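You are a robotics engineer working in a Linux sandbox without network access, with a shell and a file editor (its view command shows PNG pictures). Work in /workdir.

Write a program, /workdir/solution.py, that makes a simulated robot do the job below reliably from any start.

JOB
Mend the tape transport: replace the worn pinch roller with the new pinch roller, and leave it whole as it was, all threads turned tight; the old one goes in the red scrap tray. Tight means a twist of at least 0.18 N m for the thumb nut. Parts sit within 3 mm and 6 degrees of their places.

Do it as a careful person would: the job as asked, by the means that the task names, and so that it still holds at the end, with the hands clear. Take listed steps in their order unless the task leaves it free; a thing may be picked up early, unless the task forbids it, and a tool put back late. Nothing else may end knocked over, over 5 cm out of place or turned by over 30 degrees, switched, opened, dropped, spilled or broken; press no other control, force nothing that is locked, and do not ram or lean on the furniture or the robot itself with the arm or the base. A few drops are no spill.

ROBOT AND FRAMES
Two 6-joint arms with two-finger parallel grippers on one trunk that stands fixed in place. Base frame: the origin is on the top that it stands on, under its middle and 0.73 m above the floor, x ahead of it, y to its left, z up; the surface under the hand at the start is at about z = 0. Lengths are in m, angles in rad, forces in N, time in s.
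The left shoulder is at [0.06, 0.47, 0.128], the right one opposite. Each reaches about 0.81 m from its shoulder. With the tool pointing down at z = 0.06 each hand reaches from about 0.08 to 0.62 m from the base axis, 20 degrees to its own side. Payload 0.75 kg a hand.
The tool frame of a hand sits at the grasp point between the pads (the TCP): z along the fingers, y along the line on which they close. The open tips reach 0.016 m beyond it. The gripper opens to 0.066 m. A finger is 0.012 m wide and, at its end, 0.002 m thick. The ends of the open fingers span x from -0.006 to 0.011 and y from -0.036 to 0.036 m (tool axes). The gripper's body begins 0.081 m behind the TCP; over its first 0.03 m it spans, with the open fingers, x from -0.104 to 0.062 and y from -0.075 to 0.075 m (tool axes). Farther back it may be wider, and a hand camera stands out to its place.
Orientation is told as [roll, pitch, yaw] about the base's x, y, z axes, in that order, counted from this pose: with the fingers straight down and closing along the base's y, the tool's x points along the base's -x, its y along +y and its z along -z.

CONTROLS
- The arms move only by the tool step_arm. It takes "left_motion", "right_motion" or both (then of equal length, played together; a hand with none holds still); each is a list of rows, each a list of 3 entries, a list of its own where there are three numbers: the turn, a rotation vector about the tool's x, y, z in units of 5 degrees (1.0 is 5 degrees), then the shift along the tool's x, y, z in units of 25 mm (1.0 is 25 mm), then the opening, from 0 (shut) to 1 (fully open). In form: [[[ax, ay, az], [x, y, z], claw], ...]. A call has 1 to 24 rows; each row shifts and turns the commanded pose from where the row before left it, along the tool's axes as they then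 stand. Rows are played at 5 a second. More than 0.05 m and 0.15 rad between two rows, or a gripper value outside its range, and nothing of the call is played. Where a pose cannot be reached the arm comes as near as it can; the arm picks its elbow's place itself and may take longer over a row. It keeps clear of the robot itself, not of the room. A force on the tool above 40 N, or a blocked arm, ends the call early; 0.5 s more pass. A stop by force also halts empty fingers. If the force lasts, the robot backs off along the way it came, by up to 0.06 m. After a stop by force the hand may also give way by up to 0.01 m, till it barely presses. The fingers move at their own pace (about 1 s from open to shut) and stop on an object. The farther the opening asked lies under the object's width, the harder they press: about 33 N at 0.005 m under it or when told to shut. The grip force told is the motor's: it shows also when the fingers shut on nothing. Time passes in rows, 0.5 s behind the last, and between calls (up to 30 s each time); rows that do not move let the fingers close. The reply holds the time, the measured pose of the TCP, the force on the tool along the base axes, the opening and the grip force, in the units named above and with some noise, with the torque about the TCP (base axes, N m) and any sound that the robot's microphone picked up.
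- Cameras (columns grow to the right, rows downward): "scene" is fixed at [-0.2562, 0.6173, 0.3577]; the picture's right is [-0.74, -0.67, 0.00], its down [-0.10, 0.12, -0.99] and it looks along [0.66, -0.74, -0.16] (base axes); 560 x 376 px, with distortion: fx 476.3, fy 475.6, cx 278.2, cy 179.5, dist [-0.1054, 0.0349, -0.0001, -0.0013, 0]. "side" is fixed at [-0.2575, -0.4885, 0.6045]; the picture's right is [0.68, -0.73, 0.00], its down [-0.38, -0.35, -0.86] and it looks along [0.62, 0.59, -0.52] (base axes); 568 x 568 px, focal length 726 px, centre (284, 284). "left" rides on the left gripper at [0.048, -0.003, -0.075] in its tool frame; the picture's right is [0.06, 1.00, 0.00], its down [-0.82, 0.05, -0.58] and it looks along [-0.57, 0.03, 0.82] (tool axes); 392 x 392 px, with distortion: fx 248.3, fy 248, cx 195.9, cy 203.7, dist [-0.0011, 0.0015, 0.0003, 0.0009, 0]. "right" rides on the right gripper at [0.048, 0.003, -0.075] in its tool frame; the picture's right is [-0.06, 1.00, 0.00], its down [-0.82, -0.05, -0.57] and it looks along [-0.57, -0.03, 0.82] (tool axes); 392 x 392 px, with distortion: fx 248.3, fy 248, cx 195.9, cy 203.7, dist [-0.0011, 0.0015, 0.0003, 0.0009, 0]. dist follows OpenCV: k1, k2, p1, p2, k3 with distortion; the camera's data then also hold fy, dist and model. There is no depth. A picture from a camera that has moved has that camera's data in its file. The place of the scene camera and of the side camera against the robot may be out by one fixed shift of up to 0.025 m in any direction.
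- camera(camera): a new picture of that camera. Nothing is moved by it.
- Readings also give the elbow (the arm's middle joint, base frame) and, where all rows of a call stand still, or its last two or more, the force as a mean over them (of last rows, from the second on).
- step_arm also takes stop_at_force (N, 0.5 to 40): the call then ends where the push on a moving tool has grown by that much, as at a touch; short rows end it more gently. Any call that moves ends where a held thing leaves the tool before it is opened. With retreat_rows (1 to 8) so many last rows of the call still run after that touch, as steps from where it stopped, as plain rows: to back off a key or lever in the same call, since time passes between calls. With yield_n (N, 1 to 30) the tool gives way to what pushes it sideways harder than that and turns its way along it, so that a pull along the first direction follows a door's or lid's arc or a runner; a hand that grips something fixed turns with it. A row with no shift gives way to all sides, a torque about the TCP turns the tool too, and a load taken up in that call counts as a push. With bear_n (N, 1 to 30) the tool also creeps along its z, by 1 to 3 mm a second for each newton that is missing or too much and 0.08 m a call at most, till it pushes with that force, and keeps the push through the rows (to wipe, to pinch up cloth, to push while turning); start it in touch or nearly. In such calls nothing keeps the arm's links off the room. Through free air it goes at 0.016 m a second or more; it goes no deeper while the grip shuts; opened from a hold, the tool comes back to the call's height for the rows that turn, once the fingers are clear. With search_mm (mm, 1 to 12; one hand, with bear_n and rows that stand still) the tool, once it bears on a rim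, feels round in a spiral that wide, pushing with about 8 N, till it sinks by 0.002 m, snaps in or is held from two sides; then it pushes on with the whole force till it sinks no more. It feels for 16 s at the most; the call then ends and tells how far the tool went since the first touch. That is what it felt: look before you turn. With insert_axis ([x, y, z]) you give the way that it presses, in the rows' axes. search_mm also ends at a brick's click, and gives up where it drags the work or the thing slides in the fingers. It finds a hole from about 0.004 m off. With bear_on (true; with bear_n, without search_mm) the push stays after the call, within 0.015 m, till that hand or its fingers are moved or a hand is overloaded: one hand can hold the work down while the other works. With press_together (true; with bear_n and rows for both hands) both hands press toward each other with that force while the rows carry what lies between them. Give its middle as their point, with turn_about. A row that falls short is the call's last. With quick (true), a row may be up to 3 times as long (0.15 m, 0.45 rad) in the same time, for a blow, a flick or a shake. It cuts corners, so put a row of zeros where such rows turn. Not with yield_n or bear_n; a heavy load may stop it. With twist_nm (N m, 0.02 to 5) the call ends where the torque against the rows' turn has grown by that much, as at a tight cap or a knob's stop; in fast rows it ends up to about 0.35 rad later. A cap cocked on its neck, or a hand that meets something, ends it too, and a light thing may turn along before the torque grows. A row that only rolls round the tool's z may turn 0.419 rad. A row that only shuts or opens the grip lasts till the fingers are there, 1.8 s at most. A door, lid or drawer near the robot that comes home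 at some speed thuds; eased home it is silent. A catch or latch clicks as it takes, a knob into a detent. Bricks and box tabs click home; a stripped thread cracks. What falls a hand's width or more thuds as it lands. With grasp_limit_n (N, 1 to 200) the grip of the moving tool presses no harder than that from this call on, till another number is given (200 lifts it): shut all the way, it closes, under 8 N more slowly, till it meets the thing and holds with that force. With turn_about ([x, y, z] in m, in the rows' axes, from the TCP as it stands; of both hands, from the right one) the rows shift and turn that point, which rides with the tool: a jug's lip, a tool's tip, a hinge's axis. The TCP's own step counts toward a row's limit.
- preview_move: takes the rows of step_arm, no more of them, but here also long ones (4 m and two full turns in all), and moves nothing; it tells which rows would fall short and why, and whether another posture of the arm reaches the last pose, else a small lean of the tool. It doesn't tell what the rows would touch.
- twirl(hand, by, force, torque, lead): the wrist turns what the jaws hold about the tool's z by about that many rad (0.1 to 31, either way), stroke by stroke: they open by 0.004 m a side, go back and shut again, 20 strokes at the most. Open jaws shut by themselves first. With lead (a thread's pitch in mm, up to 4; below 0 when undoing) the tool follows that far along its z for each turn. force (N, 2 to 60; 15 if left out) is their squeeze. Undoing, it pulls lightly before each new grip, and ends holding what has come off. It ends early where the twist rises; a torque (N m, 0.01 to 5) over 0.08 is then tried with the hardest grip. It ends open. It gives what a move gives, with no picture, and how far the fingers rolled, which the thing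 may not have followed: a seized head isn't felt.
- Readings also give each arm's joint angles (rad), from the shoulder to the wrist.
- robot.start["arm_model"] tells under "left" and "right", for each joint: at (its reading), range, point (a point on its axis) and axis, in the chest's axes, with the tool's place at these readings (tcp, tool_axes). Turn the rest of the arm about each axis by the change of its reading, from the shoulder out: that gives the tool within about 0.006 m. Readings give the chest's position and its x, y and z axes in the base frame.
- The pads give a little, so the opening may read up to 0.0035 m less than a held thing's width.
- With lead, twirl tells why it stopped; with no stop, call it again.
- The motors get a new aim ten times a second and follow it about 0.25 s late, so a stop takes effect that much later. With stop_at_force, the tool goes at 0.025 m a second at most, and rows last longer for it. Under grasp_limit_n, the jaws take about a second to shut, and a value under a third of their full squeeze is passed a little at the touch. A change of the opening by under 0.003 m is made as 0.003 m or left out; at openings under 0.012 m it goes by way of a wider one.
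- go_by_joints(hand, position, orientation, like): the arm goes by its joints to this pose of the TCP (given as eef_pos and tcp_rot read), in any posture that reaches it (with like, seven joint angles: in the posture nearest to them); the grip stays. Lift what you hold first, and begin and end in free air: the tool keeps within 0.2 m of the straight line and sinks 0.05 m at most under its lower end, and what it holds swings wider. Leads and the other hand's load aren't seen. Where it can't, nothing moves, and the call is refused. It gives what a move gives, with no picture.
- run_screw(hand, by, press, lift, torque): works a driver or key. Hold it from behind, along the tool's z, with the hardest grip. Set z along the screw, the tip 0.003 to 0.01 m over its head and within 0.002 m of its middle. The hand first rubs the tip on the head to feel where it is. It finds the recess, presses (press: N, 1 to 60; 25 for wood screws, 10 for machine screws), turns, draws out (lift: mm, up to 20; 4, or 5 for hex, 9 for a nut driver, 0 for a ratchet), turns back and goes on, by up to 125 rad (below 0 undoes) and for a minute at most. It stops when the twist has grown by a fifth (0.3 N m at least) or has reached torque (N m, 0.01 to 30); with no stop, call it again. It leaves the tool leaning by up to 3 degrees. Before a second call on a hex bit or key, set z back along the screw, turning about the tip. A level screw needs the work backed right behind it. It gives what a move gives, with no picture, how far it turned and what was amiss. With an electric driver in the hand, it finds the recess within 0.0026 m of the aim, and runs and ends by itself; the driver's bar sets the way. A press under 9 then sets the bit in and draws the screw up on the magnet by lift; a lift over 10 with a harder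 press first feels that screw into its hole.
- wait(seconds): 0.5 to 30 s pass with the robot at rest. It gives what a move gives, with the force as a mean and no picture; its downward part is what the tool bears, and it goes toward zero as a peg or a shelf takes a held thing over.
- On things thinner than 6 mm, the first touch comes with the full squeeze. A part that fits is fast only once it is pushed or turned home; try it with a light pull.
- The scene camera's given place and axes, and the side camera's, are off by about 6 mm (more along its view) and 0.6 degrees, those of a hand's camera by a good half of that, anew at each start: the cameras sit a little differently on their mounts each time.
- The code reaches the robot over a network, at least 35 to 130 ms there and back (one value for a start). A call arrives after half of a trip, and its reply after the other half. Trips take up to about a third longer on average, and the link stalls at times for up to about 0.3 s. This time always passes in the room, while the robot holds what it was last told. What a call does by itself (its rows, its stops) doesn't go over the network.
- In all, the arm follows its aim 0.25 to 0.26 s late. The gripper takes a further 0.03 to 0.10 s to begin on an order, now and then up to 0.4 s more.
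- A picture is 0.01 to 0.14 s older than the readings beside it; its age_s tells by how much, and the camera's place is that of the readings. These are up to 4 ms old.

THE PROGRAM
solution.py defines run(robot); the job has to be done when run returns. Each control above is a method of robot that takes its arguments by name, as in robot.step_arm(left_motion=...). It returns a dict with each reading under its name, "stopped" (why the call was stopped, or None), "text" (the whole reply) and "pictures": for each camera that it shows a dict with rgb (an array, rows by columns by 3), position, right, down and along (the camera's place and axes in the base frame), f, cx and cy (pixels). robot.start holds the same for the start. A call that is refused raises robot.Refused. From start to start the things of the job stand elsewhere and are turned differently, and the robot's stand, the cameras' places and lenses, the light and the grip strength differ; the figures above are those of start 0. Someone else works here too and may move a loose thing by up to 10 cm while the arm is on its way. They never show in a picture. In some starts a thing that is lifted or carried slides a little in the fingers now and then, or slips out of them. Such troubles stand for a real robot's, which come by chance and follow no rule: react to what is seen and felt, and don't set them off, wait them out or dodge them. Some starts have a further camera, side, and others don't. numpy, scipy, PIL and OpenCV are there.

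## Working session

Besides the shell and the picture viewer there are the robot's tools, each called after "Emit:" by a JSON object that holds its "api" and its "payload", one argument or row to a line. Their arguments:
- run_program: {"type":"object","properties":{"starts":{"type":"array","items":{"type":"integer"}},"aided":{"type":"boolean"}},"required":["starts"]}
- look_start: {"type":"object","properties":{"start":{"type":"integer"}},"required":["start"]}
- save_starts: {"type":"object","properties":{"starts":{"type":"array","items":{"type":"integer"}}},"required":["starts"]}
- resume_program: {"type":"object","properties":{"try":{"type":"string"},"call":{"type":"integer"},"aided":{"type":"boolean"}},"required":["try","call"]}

Start 0 reads:
t: 0.0
left_eef_pos: [0.2992, 0.1907, 0.2784]
left_tcp_rot: [0.009, 0.007, 0.0]
left_contact_force: [0.6, 0.3, -0.3]
left_torque: [0.05, 0.02, 0.03]
left_gripper_width: 0.0659
left_grip_force: 0.1
left_joint angles: [0.862, 0.052, 0.0, 1.339, 0.0, 1.763, 0.862]
left_elbow: [0.1092, 0.413, 0.425]
right_eef_pos: [0.2728, -0.0984, 0.3057]
right_tcp_rot: [-0.01, 0.003, 0.0]
right_contact_force: [-0.3, -0.7, -0.6]
right_torque: [0.01, 0.0, 0.0]
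right_gripper_width: 0.0659
right_grip_force: 0.1
right_joint angles: [1.051, 0.325, 0.0, 0.862, 0.0, 1.965, 1.051]
right_elbow: [0.1361, -0.3381, 0.3928]
chest position: [-0.0001, 0.0001, 0.1279]
chest axes: [[1.0, 0.0, 0.0], [0.0, 1.0, 0.0], [0.0, 0.0, 1.0]]
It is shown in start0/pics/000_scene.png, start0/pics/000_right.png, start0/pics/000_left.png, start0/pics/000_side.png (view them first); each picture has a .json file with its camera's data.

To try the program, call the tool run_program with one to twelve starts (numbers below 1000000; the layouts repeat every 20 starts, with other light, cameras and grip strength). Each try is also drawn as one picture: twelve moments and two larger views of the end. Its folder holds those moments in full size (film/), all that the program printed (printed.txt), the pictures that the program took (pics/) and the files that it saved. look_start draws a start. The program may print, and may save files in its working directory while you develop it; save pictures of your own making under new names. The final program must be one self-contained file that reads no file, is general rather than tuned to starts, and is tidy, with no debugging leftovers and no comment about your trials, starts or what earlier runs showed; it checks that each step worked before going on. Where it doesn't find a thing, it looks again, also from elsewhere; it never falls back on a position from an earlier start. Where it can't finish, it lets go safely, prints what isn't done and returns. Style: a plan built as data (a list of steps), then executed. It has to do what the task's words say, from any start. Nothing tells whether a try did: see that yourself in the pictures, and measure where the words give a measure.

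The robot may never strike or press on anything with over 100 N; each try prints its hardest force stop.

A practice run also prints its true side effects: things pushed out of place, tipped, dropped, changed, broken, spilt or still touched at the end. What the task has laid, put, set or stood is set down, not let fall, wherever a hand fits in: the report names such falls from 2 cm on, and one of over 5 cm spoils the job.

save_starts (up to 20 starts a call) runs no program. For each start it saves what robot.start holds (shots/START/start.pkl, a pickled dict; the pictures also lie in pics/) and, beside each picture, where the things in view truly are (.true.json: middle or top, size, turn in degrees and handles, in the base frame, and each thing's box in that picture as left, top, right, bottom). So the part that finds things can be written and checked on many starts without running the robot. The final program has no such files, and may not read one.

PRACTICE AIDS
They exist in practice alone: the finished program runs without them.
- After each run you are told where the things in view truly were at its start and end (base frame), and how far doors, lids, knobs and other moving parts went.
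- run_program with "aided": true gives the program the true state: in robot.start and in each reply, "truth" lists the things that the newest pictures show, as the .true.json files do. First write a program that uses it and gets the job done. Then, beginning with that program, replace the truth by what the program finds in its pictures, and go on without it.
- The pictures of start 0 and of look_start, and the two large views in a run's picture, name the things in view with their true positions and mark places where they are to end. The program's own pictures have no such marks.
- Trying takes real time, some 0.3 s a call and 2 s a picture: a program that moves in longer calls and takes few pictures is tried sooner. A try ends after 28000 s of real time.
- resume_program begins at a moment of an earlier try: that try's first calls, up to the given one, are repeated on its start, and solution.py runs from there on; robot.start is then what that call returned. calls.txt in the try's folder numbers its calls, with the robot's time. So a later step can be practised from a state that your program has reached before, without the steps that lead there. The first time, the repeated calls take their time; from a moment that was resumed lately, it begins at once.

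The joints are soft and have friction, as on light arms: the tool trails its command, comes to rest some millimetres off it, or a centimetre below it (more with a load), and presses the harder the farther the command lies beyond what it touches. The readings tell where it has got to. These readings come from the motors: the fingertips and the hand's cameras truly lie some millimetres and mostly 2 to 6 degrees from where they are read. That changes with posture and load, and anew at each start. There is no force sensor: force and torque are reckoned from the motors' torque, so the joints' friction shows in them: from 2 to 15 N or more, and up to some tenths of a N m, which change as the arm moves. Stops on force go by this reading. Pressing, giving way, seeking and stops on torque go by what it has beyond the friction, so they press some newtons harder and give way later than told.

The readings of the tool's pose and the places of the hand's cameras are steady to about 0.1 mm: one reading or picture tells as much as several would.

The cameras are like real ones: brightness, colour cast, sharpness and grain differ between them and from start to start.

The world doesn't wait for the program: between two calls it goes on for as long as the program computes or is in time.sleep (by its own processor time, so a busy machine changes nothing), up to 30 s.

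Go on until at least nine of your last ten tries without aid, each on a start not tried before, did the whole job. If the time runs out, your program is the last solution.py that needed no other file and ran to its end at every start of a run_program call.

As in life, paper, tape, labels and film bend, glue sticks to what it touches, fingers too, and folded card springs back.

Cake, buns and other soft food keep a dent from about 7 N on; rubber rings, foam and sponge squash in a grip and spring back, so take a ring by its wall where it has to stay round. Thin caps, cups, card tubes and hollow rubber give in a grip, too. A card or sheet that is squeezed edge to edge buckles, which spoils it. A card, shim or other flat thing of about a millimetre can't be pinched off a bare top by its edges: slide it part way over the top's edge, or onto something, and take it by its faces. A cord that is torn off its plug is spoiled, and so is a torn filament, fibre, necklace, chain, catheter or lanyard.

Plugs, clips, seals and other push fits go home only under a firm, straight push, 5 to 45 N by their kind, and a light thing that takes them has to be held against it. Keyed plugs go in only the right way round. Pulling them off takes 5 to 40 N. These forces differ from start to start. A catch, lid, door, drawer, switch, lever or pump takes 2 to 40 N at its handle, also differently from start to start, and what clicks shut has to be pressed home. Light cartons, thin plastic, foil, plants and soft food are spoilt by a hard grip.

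```bash
cd /workdir; ls -laR . | head -50; cat start0/pics/*.json; nproc; python3 -V; python3 -c "import cv2,numpy,scipy;print(cv2.__version__,numpy.__version__,scipy.__version__)"
```

```text
.:
total 16
drwxr-xr-x  4 agent agent 4096 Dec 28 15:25 .
drwxr-xr-x 22 root  root  4096 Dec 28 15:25 ..
drwxr-xr-x  2 agent agent 4096 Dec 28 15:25 pics
drwxr-xr-x  3 agent agent 4096 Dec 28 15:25 start0

./pics:
total 8
drwxr-xr-x 2 agent agent 4096 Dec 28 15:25 .
drwxr-xr-x 4 agent agent 4096 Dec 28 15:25 ..

./start0:
total 12
drwxr-xr-x 3 agent agent 4096 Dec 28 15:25 .
drwxr-xr-x 4 agent agent 4096 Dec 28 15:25 ..
drwxr-xr-x 2 agent agent 4096 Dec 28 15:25 pics

./start0/pics:
total 1280
drwxr-xr-x 2 agent agent   4096 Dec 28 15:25 .
drwxr-xr-x 3 agent agent   4096 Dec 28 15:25 ..
-rw-r--r-- 1 agent agent    276 Jan  1  1970 000_left.json
-rw-r--r-- 1 agent agent 256316 Jan  1  1970 000_left.png
-rw-r--r-- 1 agent agent    278 Jan  1  1970 000_right.json
-rw-r--r-- 1 agent agent 220062 Jan  1  1970 000_right.png
-rw-r--r-- 1 agent agent    278 Jan  1  1970 000_scene.json
-rw-r--r-- 1 agent agent 334191 Jan  1  1970 000_scene.png
-rw-r--r-- 1 agent agent    200 Jan  1  1970 000_side.json
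-rw-r--r-- 1 agent agent 468761 Jan  1  1970 000_side.png
{"position": [0.2515, 0.1871, 0.3529], "right": [-0.0612, 0.9981, 0.0087], "down": [0.8201, 0.0453, 0.5704], "along": [0.5689, 0.0421, -0.8213], "f": 248.3, "cx": 195.9, "cy": 203.7, "fy": 248.0, "dist": [-0.0011, 0.0015, 0.0003, 0.0009, 0], "model": "radial", "age_s": 0.031}{"position": [0.2253, -0.0945, 0.3801], "right": [0.0585, 0.9982, -0.0096], "down": [0.8189, -0.0424, 0.5724], "along": [0.571, -0.0414, -0.8199], "f": 248.3, "cx": 195.9, "cy": 203.7, "fy": 248.0, "dist": [-0.0011, 0.0015, 0.0003, 0.0009, 0], "model": "radial", "age_s": 0.027}{"position": [-0.2562, 0.6173, 0.3577], "right": [-0.7442, -0.668, 0.0], "down": [-0.1041, 0.116, -0.9878], "along": [0.6598, -0.7351, -0.1558], "f": 476.3, "cx": 278.2, "cy": 179.5, "fy": 475.6, "dist": [-0.1054, 0.0349, -0.0001, -0.0013, 0], "model": "radial", "age_s": 0.068}{"position": [-0.2575, -0.4885, 0.6045], "right": [0.6841, -0.7294, 0.0], "down": [-0.3779, -0.3544, -0.8553], "along": [0.6239, 0.5851, -0.5181], "f": 726.1, "cx": 284.0, "cy": 284.0, "age_s": 0.075}2
Python 3.13.15
4.12.0 2.3.5 1.16.1
```

View /workdir/start0/pics/000_scene.png

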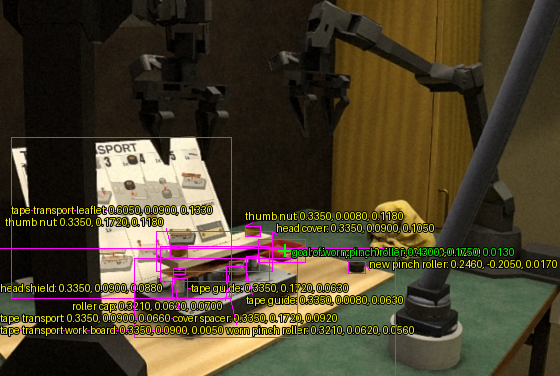

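View /workdir/start0/pics/000_right.png

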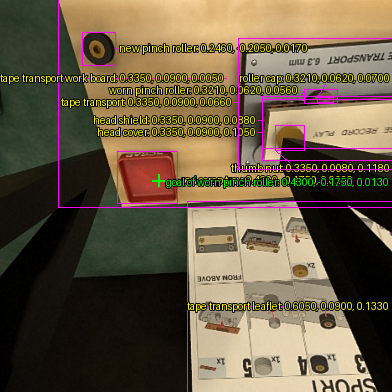

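View /workdir/start0/pics/000_left.png

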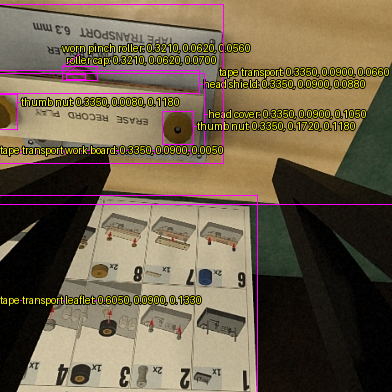

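View /workdir/start0/pics/000_side.png

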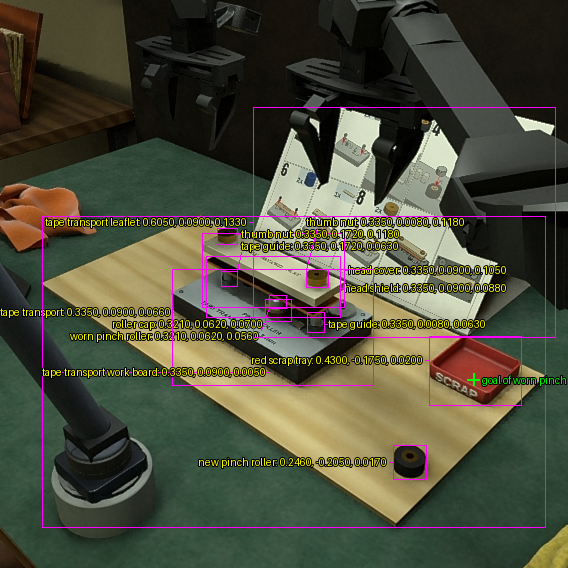

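Emit:
{"api": "save_starts", "payload": {
  "starts": [0,1,2,3,4,5,6,7,8,9,10,11,12,13,14,15,16,17,18,19]
}}

```text
shots/0: start.pkl, pics/000_scene.true.json, pics/000_right.true.json, pics/000_left.true.json, pics/000_side.true.json
shots/1: start.pkl, pics/000_scene.true.json, pics/000_right.true.json, pics/000_left.true.json, pics/000_side.true.json
shots/2: start.pkl, pics/000_scene.true.json, pics/000_right.true.json, pics/000_left.true.json, pics/000_side.true.json
shots/3: start.pkl, pics/000_scene.true.json, pics/000_right.true.json, pics/000_left.true.json, pics/000_side.true.json
shots/4: start.pkl, pics/000_scene.true.json, pics/000_right.true.json, pics/000_left.true.json, pics/000_side.true.json
shots/5: start.pkl, pics/000_scene.true.json, pics/000_right.true.json, pics/000_left.true.json, pics/000_side.true.json
shots/6: start.pkl, pics/000_scene.true.json, pics/000_right.true.json, pics/000_left.true.json, pics/000_side.true.json
shots/7: start.pkl, pics/000_scene.true.json, pics/000_right.true.json, pics/000_left.true.json, pics/000_side.true.json
shots/8: start.pkl, pics/000_scene.true.json, pics/000_right.true.json, pics/000_left.true.json, pics/000_side.true.json
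shots/9: start.pkl, pics/000_scene.true.json, pics/000_right.true.json, pics/000_left.true.json, pics/000_side.true.json
shots/10: start.pkl, pics/000_scene.true.json, pics/000_right.true.json, pics/000_left.true.json, pics/000_side.true.json
shots/11: start.pkl, pics/000_scene.true.json, pics/000_right.true.json, pics/000_left.true.json, pics/000_side.true.json
shots/12: start.pkl, pics/000_scene.true.json, pics/000_right.true.json, pics/000_left.true.json, pics/000_side.true.json
shots/13: start.pkl, pics/000_scene.true.json, pics/000_right.true.json, pics/000_left.true.json, pics/000_side.true.json
shots/14: start.pkl, pics/000_scene.true.json, pics/000_right.true.json, pics/000_left.true.json, pics/000_side.true.json
shots/15: start.pkl, pics/000_scene.true.json, pics/000_right.true.json, pics/000_left.true.json, pics/000_side.true.json
shots/16: start.pkl, pics/000_scene.true.json, pics/000_right.true.json, pics/000_left.true.json, pics/000_side.true.json
shots/17: start.pkl, pics/000_scene.true.json, pics/000_right.true.json, pics/000_left.true.json, pics/000_side.true.json
shots/18: start.pkl, pics/000_scene.true.json, pics/000_right.true.json, pics/000_left.true.json, pics/000_side.true.json
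shots/19: start.pkl, pics/000_scene.true.json, pics/000_right.true.json, pics/000_left.true.json, pics/000_side.true.json
```

```bash
cd /workdir; ls shots/0 shots/0/pics; cat shots/0/pics/000_side.true.json; echo; python3 -c "
import pickle
d=pickle.load(open('shots/0/start.pkl','rb'))
for k,v in d.items():
    if k=='pictures':
        for c,p in v.items(): print(c,{a:(b if a!='rgb' else b.shape) for a,b in p.items()})
    else: print(k,repr(v))
"
```

```text
shots/0:
pics
start.pkl

shots/0/pics:
000_left.json
000_left.png
000_left.true.json
000_right.json
000_right.png
000_right.true.json
000_scene.json
000_scene.png
000_scene.true.json
000_side.json
000_side.png
000_side.true.json
{"time_s": 0.0, "things": [{"name": "tape guide", "centre": [0.335, 0.172, 0.063], "size": [0.022, 0.021, 0.036], "yaw": -90.0, "tilt": 0, "foot_top_z": [0.045, 0.081], "box": [221, 271, 237, 286]}, {"name": "tape guide", "centre": [0.335, 0.008, 0.063], "size": [0.022, 0.021, 0.036], "yaw": -90.0, "tilt": 0, "foot_top_z": [0.045, 0.081], "box": [307, 312, 324, 332]}, {"name": "new pinch roller", "centre": [0.246, -0.205, 0.017], "size": [0.034, 0.034, 0.016], "yaw": -21.0, "tilt": 0, "foot_top_z": [0.009, 0.025], "box": [393, 445, 426, 479]}, {"name": "roller cap", "centre": [0.321, 0.062, 0.07], "size": [0.024, 0.024, 0.011], "yaw": -90.0, "tilt": 0, "foot_top_z": [0.065, 0.076], "box": [269, 295, 286, 308]}, {"name": "head shield", "centre": [0.335, 0.09, 0.088], "size": [0.2, 0.052, 0.015], "yaw": -90.0, "tilt": 0, "foot_top_z": [0.081, 0.096], "box": [206, 256, 340, 317]}, {"name": "cover spacer", "centre": [0.335, 0.172, 0.092], "size": [0.018, 0.017, 0.014], "yaw": -90.0, "tilt": 0, "foot_top_z": [0.085, 0.099]}, {"name": "head cover", "centre": [0.335, 0.09, 0.105], "size": [0.208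, 0.056, 0.012], "yaw": -90.0, "tilt": 0, "foot_top_z": [0.099, 0.111], "box": [202, 233, 344, 307]}, {"name": "thumb nut", "centre": [0.335, 0.172, 0.118], "size": [0.028, 0.028, 0.014], "yaw": -90.0, "tilt": 0, "foot_top_z": [0.111, 0.125], "box": [217, 228, 237, 244]}, {"name": "thumb nut", "centre": [0.335, 0.008, 0.118], "size": [0.028, 0.028, 0.014], "yaw": -90.0, "tilt": 0, "foot_top_z": [0.111, 0.125], "box": [306, 269, 328, 287]}, {"name": "worn pinch roller", "centre": [0.321, 0.062, 0.056], "size": [0.034, 0.034, 0.016], "yaw": -90.0, "tilt": 0, "foot_top_z": [0.048, 0.064], "box": [265, 299, 291, 321]}, {"name": "scrap", "top": [0.43, -0.175, 0.013], "size": [0.079, 0.079], "yaw": -90.0}, {"name": "tape transport", "centre": [0.335, 0.09, 0.066], "size": [0.24, 0.15, 0.113], "yaw": -90.0, "tilt": 0, "foot_top_z": [0.009, 0.122], "box": [172, 269, 373, 385]}, {"name": "tape transport work board", "centre": [0.335, 0.09, 0.005], "size": [0.66, 0.32, 0.009], "yaw": -90.0, "tilt": 0, "foot_top_z": [0.0, 0.009], "box": [42, 216, 545, 527]}, {"name": "red scrap tray", "centre": [0.43, -0.175, 0.02], "size": [0.085, 0.085, 0.022], "yaw": -90.0, "tilt": 0, "foot_top_z": [0.009, 0.031], "box": [429, 336, 521, 405]}, {"name": "tape transport leaflet", "centre": [0.605, 0.09, 0.133], "size": [0.42, 0.193, 0.265], "yaw": -90.0, "tilt": 0, "foot_top_z": [0.0, 0.265], "box": [253, 107, 555, 337]}]}
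stopped None
text 't: 0.0\nleft_eef_pos: [0.2992, 0.1907, 0.2784]\nleft_tcp_rot: [0.009, 0.007, 0.0]\nleft_contact_force: [0.6, 0.3, -0.3]\nleft_torque: [0.05, 0.02, 0.03]\nleft_gripper_width: 0.0659\nleft_grip_force: 0.1\nleft_joint angles: [0.862, 0.052, 0.0, 1.339, 0.0, 1.763, 0.862]\nleft_elbow: [0.1092, 0.413, 0.425]\nright_eef_pos: [0.2728, -0.0984, 0.3057]\nright_tcp_rot: [-0.01, 0.003, 0.0]\nright_contact_force: [-0.3, -0.7, -0.6]\nright_torque: [0.01, 0.0, 0.0]\nright_gripper_width: 0.0659\nright_grip_force: 0.1\nright_joint angles: [1.051, 0.325, 0.0, 0.862, 0.0, 1.965, 1.051]\nright_elbow: [0.1361, -0.3381, 0.3928]\nchest position: [-0.0001, 0.0001, 0.1279]\nchest axes: [[1.0, 0.0, 0.0], [0.0, 1.0, 0.0], [0.0, 0.0, 1.0]]'
t 0.0
left_eef_pos [0.2992, 0.1907, 0.2784]
left_tcp_rot [0.009, 0.007, 0.0]
left_contact_force [0.6, 0.3, -0.3]
left_torque [0.05, 0.02, 0.03]
left_gripper_width 0.0659
left_grip_force 0.1
left_joint angles [0.862, 0.052, 0.0, 1.339, 0.0, 1.763, 0.862]
left_elbow [0.1092, 0.413, 0.425]
right_eef_pos [0.2728, -0.0984, 0.3057]
right_tcp_rot [-0.01, 0.003, 0.0]
right_contact_force [-0.3, -0.7, -0.6]
right_torque [0.01, 0.0, 0.0]
right_gripper_width 0.0659
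right_grip_force 0.1
right_joint angles [1.051, 0.325, 0.0, 0.862, 0.0, 1.965, 1.051]
right_elbow [0.1361, -0.3381, 0.3928]
chest position [-0.0001, 0.0001, 0.1279]
chest axes [[1.0, 0.0, 0.0], [0.0, 1.0, 0.0], [0.0, 0.0, 1.0]]
scene {'position': array([-0.2562,  0.6173,  0.3577]), 'right': array([-0.7442, -0.668 ,  0.    ]), 'down': array([-0.1041,  0.116 , -0.9878]), 'along': array([ 0.6598, -0.7351, -0.1558]), 'f': 476.3, 'cx': 278.2, 'cy': 179.5, 'fy': 475.6, 'dist': array([-1.054e-01,  3.490e-02, -1.000e-04, -1.300e-03,  0.000e+00]), 'model': 'radial', 'age_s': 0.068, 'rgb': (376, 560, 3)}
right {'position': array([ 0.2253, -0.0945,  0.3801]), 'right': array([ 0.0585,  0.9982, -0.0096]), 'down': array([ 0.8189, -0.0424,  0.5724]), 'along': array([ 0.571 , -0.0414, -0.8199]), 'f': 248.3, 'cx': 195.9, 'cy': 203.7, 'fy': 248.0, 'dist': array([-0.0011,  0.0015,  0.0003,  0.0009,  0.    ]), 'model': 'radial', 'age_s': 0.027, 'rgb': (392, 392, 3)}
left {'position': array([0.2515, 0.1871, 0.3529]), 'right': array([-0.0612,  0.9981,  0.0087]), 'down': array([0.8201, 0.0453, 0.5704]), 'along': array([ 0.5689,  0.0421, -0.8213]), 'f': 248.3, 'cx': 195.9, 'cy': 203.7, 'fy': 248.0, 'dist': array([-0.0011,  0.0015,  0.0003,  0.0009,  0.    ]), 'model': 'radial', 'age_s': 0.031, 'rgb': (392, 392, 3)}
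side {'position': array([-0.2575, -0.4885,  0.6045]), 'right': array([ 0.6841, -0.7294,  0.    ]), 'down': array([-0.3779, -0.3544, -0.8553]), 'along': array([ 0.6239,  0.5851, -0.5181]), 'f': 726.1, 'cx': 284.0, 'cy': 284.0, 'age_s': 0.075, 'rgb': (568, 568, 3)}
arm_model {'left': {'at': [0.86272, 0.05184, 0.00017, 1.33884, 0.00035, 1.76243, 0.86219], 'range': [[-3.05433, 3.05433], [-1.81514, 1.22173], [0.0, 0.0], [0.03491, 3.10669], [-3.05433, 3.05433], [-1.8326, 2.19911], [-3.05433, 3.05433]], 'point': [[0.06, 0.47, -0.048], [0.06, 0.47, 0.0], [0.06, 0.47, 0.0], [0.1088, 0.413, 0.2965], [0.2368, 0.2635, 0.3324], [0.3007, 0.1888, 0.3503], [0.2999, 0.1897, 0.2455]], 'axis': [[0.0, 0.0, -1.0], [0.7597, 0.6503, 0.0], [0.0, 0.0, 0.0], [0.7597, 0.6503, 0.0], [-0.6398, 0.7474, -0.1791], [0.7597, 0.6503, -0.0003], [0.0077, -0.0086, 0.9999]], 'slides': [False, False, False, False, False, False, False], 'tcp': [0.2993, 0.1905, 0.1505], 'tool_axes': [[-1.0, -0.0001, 0.0069], [-0.0001, 1.0, 0.0086], [-0.0069, 0.0086, -0.9999]]}, 'right': {'at': [1.05104, 0.32481, 0.0, 0.86254, -0.00052, 1.96507, 1.05051], 'range': [[-3.05433, 3.05433], [-1.81514, 1.22173], [0.0, 0.0], [0.03491, 3.10669], [-3.05433, 3.05433], [-1.8326, 2.19911], [-3.05433, 3.05433]], 'point': [[0.06, -0.47, -0.048], [0.06, -0.47, 0.0], [0.06, -0.47, 0.0], [0.1356, -0.3379, 0.2653], [0.2277, -0.1769, 0.3402], [0.2737, -0.0964, 0.3776], [0.2732, -0.0975, 0.2728]], 'axis': [[0.0, 0.0, 1.0], [-0.868, 0.4966, 0.0], [0.0, 0.0, 0.0], [-0.868, 0.4966, 0.0], [0.4606, 0.8049, 0.3741], [-0.8679, 0.4968, -0.0005], [-0.005, -0.0097, -0.9999]], 'slides': [False, False, False, False, False, False, False], 'tcp': [0.2728, -0.0984, 0.1778], 'tool_axes': [[-1.0, 0.0004, 0.0042], [0.0004, 1.0, -0.0097], [-0.0042, -0.0097, -0.9999]]}}
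```

```bash
cd /workdir; mkdir -p v; cat > mont.py <<'E'
import sys,cv2,numpy as np
def mont(files,out,cols,scale=1.0,labels=None):
    ims=[cv2.imread(f) if isinstance(f,str) else f for f in files]
    ims=[cv2.resize(i,None,fx=scale,fy=scale,interpolation=cv2.INTER_CUBIC if scale>1 else cv2.INTER_AREA) for i in ims]
    h=max(i.shape[0] for i in ims);w=max(i.shape[1] for i in ims)
    rows=(len(ims)+cols-1)//cols
    M=np.zeros((rows*h,cols*w,3),np.uint8)
    for k,i in enumerate(ims):
        r,c=divmod(k,cols);M[r*h:r*h+i.shape[0],c*w:c*w+i.shape[1]]=i
        lab=labels[k] if labels else (files[k][-28:] if isinstance(files[k],str) else str(k))
        cv2.putText(M,lab,(c*w+3,r*h+14),0,0.45,(0,255,255),1)
    cv2.imwrite(out,M)
if __name__=='__main__':
    mont(sys.argv[4:],sys.argv[1],int(sys.argv[2]),float(sys.argv[3]))
E
python3 mont.py v/side.png 4 0.85 shots/{0,1,2,3,4,5,6,7,8,9,10,11}/pics/000_side.png
python3 mont.py v/hands.png 4 1.2 shots/{0,1,2,3,4,5}/pics/000_{right,left}.png
python3 - <<'E'
import json,glob,pickle
for s in range(20):
    T={}
    for f in glob.glob(f'shots/{s}/pics/*.true.json'):
        for t in json.load(open(f))['things']:
            T[(t['name'],tuple(t.get('centre',t.get('top'))))]=t
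    d=pickle.load(open(f'shots/{s}/start.pkl','rb'))
    print('---',s,list(d['pictures']),d['left_eef_pos'],d['right_eef_pos'],d['chest position'],d['arm_model']['left']['point'][1])
    for k in sorted(T): print('  ',k,T[k]['size'],T[k]['yaw'])
E
```

```text
--- 0 ['scene', 'right', 'left', 'side'] [0.2992, 0.1907, 0.2784] [0.2728, -0.0984, 0.3057] [-0.0001, 0.0001, 0.1279] [0.06, 0.47, 0.0]
   ('cover spacer', (0.335, 0.172, 0.092)) [0.018, 0.017, 0.014] -90.0
   ('head cover', (0.335, 0.09, 0.105)) [0.208, 0.056, 0.012] -90.0
   ('head shield', (0.335, 0.09, 0.088)) [0.2, 0.052, 0.015] -90.0
   ('new pinch roller', (0.246, -0.205, 0.017)) [0.034, 0.034, 0.016] -21.0
   ('red scrap tray', (0.43, -0.175, 0.02)) [0.085, 0.085, 0.022] -90.0
   ('roller cap', (0.321, 0.062, 0.07)) [0.024, 0.024, 0.011] -90.0
   ('scrap', (0.43, -0.175, 0.013)) [0.079, 0.079] -90.0
   ('tape guide', (0.335, 0.008, 0.063)) [0.022, 0.021, 0.036] -90.0
   ('tape guide', (0.335, 0.172, 0.063)) [0.022, 0.021, 0.036] -90.0
   ('tape transport', (0.335, 0.09, 0.066)) [0.24, 0.15, 0.113] -90.0
   ('tape transport leaflet', (0.605, 0.09, 0.133)) [0.42, 0.193, 0.265] -90.0
   ('tape transport work board', (0.335, 0.09, 0.005)) [0.66, 0.32, 0.009] -90.0
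   ('thumb nut', (0.335, 0.008, 0.118)) [0.028, 0.028, 0.014] -90.0
   ('thumb nut', (0.335, 0.172, 0.118)) [0.028, 0.028, 0.014] -90.0
   ('worn pinch roller', (0.321, 0.062, 0.056)) [0.034, 0.034, 0.016] -90.0
--- 1 ['scene', 'right', 'left', 'side'] [0.3016, 0.1861, 0.2789] [0.2826, -0.066, 0.277] [-0.0, -0.0002, 0.1281] [0.06, 0.47, 0.0]
   ('cover spacer', (0.335, 0.008, 0.092)) [0.018, 0.017, 0.014] -90.0
   ('head cover', (0.335, 0.09, 0.105)) [0.208, 0.056, 0.012] -90.0
   ('head shield', (0.335, 0.09, 0.088)) [0.2, 0.052, 0.015] -90.0
   ('new pinch roller', (0.23, -0.085, 0.017)) [0.034, 0.034, 0.016] -164.0
   ('red scrap tray', (0.43, -0.175, 0.02)) [0.085, 0.085, 0.022] -90.0
   ('roller cap', (0.321, 0.062, 0.07)) [0.024, 0.024, 0.011] -90.0
   ('scrap', (0.43, -0.175, 0.013)) [0.079, 0.079] -90.0
   ('tape guide', (0.335, 0.008, 0.063)) [0.022, 0.021, 0.036] -90.0
   ('tape guide', (0.335, 0.172, 0.063)) [0.022, 0.021, 0.036] -90.0
   ('tape transport', (0.335, 0.09, 0.066)) [0.24, 0.15, 0.113] -90.0
   ('tape transport leaflet', (0.605, 0.09, 0.133)) [0.42, 0.193, 0.265] -90.0
   ('tape transport work board', (0.335, 0.09, 0.005)) [0.66, 0.32, 0.009] -90.0
   ('thumb nut', (0.335, 0.008, 0.118)) [0.028, 0.028, 0.014] -90.0
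   ('thumb nut', (0.335, 0.172, 0.118)) [0.028, 0.028, 0.014] -90.0
   ('worn pinch roller', (0.321, 0.062, 0.056)) [0.034, 0.034, 0.016] -90.0
--- 2 ['scene', 'right', 'left', 'side'] [0.2773, 0.086, 0.2778] [0.2662, -0.1154, 0.312] [-0.0001, -0.0, 0.128] [0.06, 0.47, 0.0]
   ('cover spacer', (0.335, 0.122, 0.092)) [0.018, 0.017, 0.014] -90.0
   ('head cover', (0.335, 0.04, 0.105)) [0.208, 0.056, 0.012] -90.0
   ('head shield', (0.335, 0.04, 0.088)) [0.2, 0.052, 0.015] -90.0
   ('new pinch roller', (0.259, -0.247, 0.017)) [0.034, 0.034, 0.016] -58.0
   ('red scrap tray', (0.43, -0.225, 0.02)) [0.085, 0.085, 0.022] -90.0
   ('roller cap', (0.321, 0.012, 0.07)) [0.024, 0.024, 0.011] -90.0
   ('scrap', (0.43, -0.225, 0.013)) [0.079, 0.079] -90.0
   ('tape guide', (0.335, -0.042, 0.063)) [0.022, 0.021, 0.036] -90.0
   ('tape guide', (0.335, 0.122, 0.063)) [0.022, 0.021, 0.036] -90.0
   ('tape transport', (0.335, 0.04, 0.066)) [0.24, 0.15, 0.113] -90.0
   ('tape transport leaflet', (0.605, 0.04, 0.133)) [0.42, 0.193, 0.265] -90.0
   ('tape transport work board', (0.335, 0.04, 0.005)) [0.66, 0.32, 0.009] -90.0
   ('thumb nut', (0.335, -0.042, 0.118)) [0.028, 0.028, 0.014] -90.0
   ('thumb nut', (0.335, 0.122, 0.118)) [0.028, 0.028, 0.014] -90.0
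   ('worn pinch roller', (0.321, 0.012, 0.056)) [0.034, 0.034, 0.016] -90.0
--- 3 ['scene', 'right', 'left', 'side'] [0.3062, 0.1788, 0.2786] [0.2796, -0.077, 0.2777] [-0.0, 0.0, 0.1281] [0.06, 0.47, 0.0]
   ('cover spacer', (0.335, 0.008, 0.092)) [0.018, 0.017, 0.014] -90.0
   ('head cover', (0.335, 0.09, 0.105)) [0.208, 0.056, 0.012] -90.0
   ('head shield', (0.335, 0.09, 0.088)) [0.2, 0.052, 0.015] -90.0
   ('new pinch roller', (0.273, -0.177, 0.017)) [0.034, 0.034, 0.016] -34.0
   ('red scrap tray', (0.43, -0.175, 0.02)) [0.085, 0.085, 0.022] -90.0
   ('roller cap', (0.321, 0.062, 0.07)) [0.024, 0.024, 0.011] -90.0
   ('scrap', (0.43, -0.175, 0.013)) [0.079, 0.079] -90.0
   ('tape guide', (0.335, 0.008, 0.063)) [0.022, 0.021, 0.036] -90.0
   ('tape guide', (0.335, 0.172, 0.063)) [0.022, 0.021, 0.036] -90.0
   ('tape transport', (0.335, 0.09, 0.066)) [0.24, 0.15, 0.113] -90.0
   ('tape transport leaflet', (0.605, 0.09, 0.133)) [0.42, 0.193, 0.265] -90.0
   ('tape transport work board', (0.335, 0.09, 0.005)) [0.66, 0.32, 0.009] -90.0
   ('thumb nut', (0.335, 0.008, 0.118)) [0.028, 0.028, 0.014] -90.0
   ('thumb nut', (0.335, 0.172, 0.118)) [0.028, 0.028, 0.014] -90.0
   ('worn pinch roller', (0.321, 0.062, 0.056)) [0.034, 0.034, 0.016] -90.0
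--- 4 ['scene', 'right', 'left', 'side'] [0.312, 0.169, 0.2783] [0.33, -0.1289, 0.2779] [-0.0, 0.0001, 0.128] [0.06, 0.47, 0.0]
   ('cover spacer', (0.335, 0.008, 0.092)) [0.018, 0.017, 0.014] -90.0
   ('head cover', (0.335, 0.09, 0.105)) [0.208, 0.056, 0.012] -90.0
   ('head shield', (0.335, 0.09, 0.088)) [0.2, 0.052, 0.015] -90.0
   ('new pinch roller', (0.256, -0.208, 0.017)) [0.034, 0.034, 0.016] 140.0
   ('red scrap tray', (0.43, -0.175, 0.02)) [0.085, 0.085, 0.022] -90.0
   ('roller cap', (0.321, 0.062, 0.07)) [0.024, 0.024, 0.011] -90.0
   ('scrap', (0.43, -0.175, 0.013)) [0.079, 0.079] -90.0
   ('tape guide', (0.335, 0.008, 0.063)) [0.022, 0.021, 0.036] -90.0
   ('tape guide', (0.335, 0.172, 0.063)) [0.022, 0.021, 0.036] -90.0
   ('tape transport', (0.335, 0.09, 0.066)) [0.24, 0.15, 0.113] -90.0
   ('tape transport leaflet', (0.605, 0.09, 0.133)) [0.42, 0.193, 0.265] -90.0
   ('tape transport work board', (0.335, 0.09, 0.005)) [0.66, 0.32, 0.009] -90.0
   ('thumb nut', (0.335, 0.008, 0.118)) [0.028, 0.028, 0.014] -90.0
   ('thumb nut', (0.335, 0.172, 0.118)) [0.028, 0.028, 0.014] -90.0
   ('worn pinch roller', (0.321, 0.062, 0.056)) [0.034, 0.034, 0.016] -90.0Traceback (most recent call last):
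  File "<stdin>", line 9, in <module>
KeyError: 'size'
```

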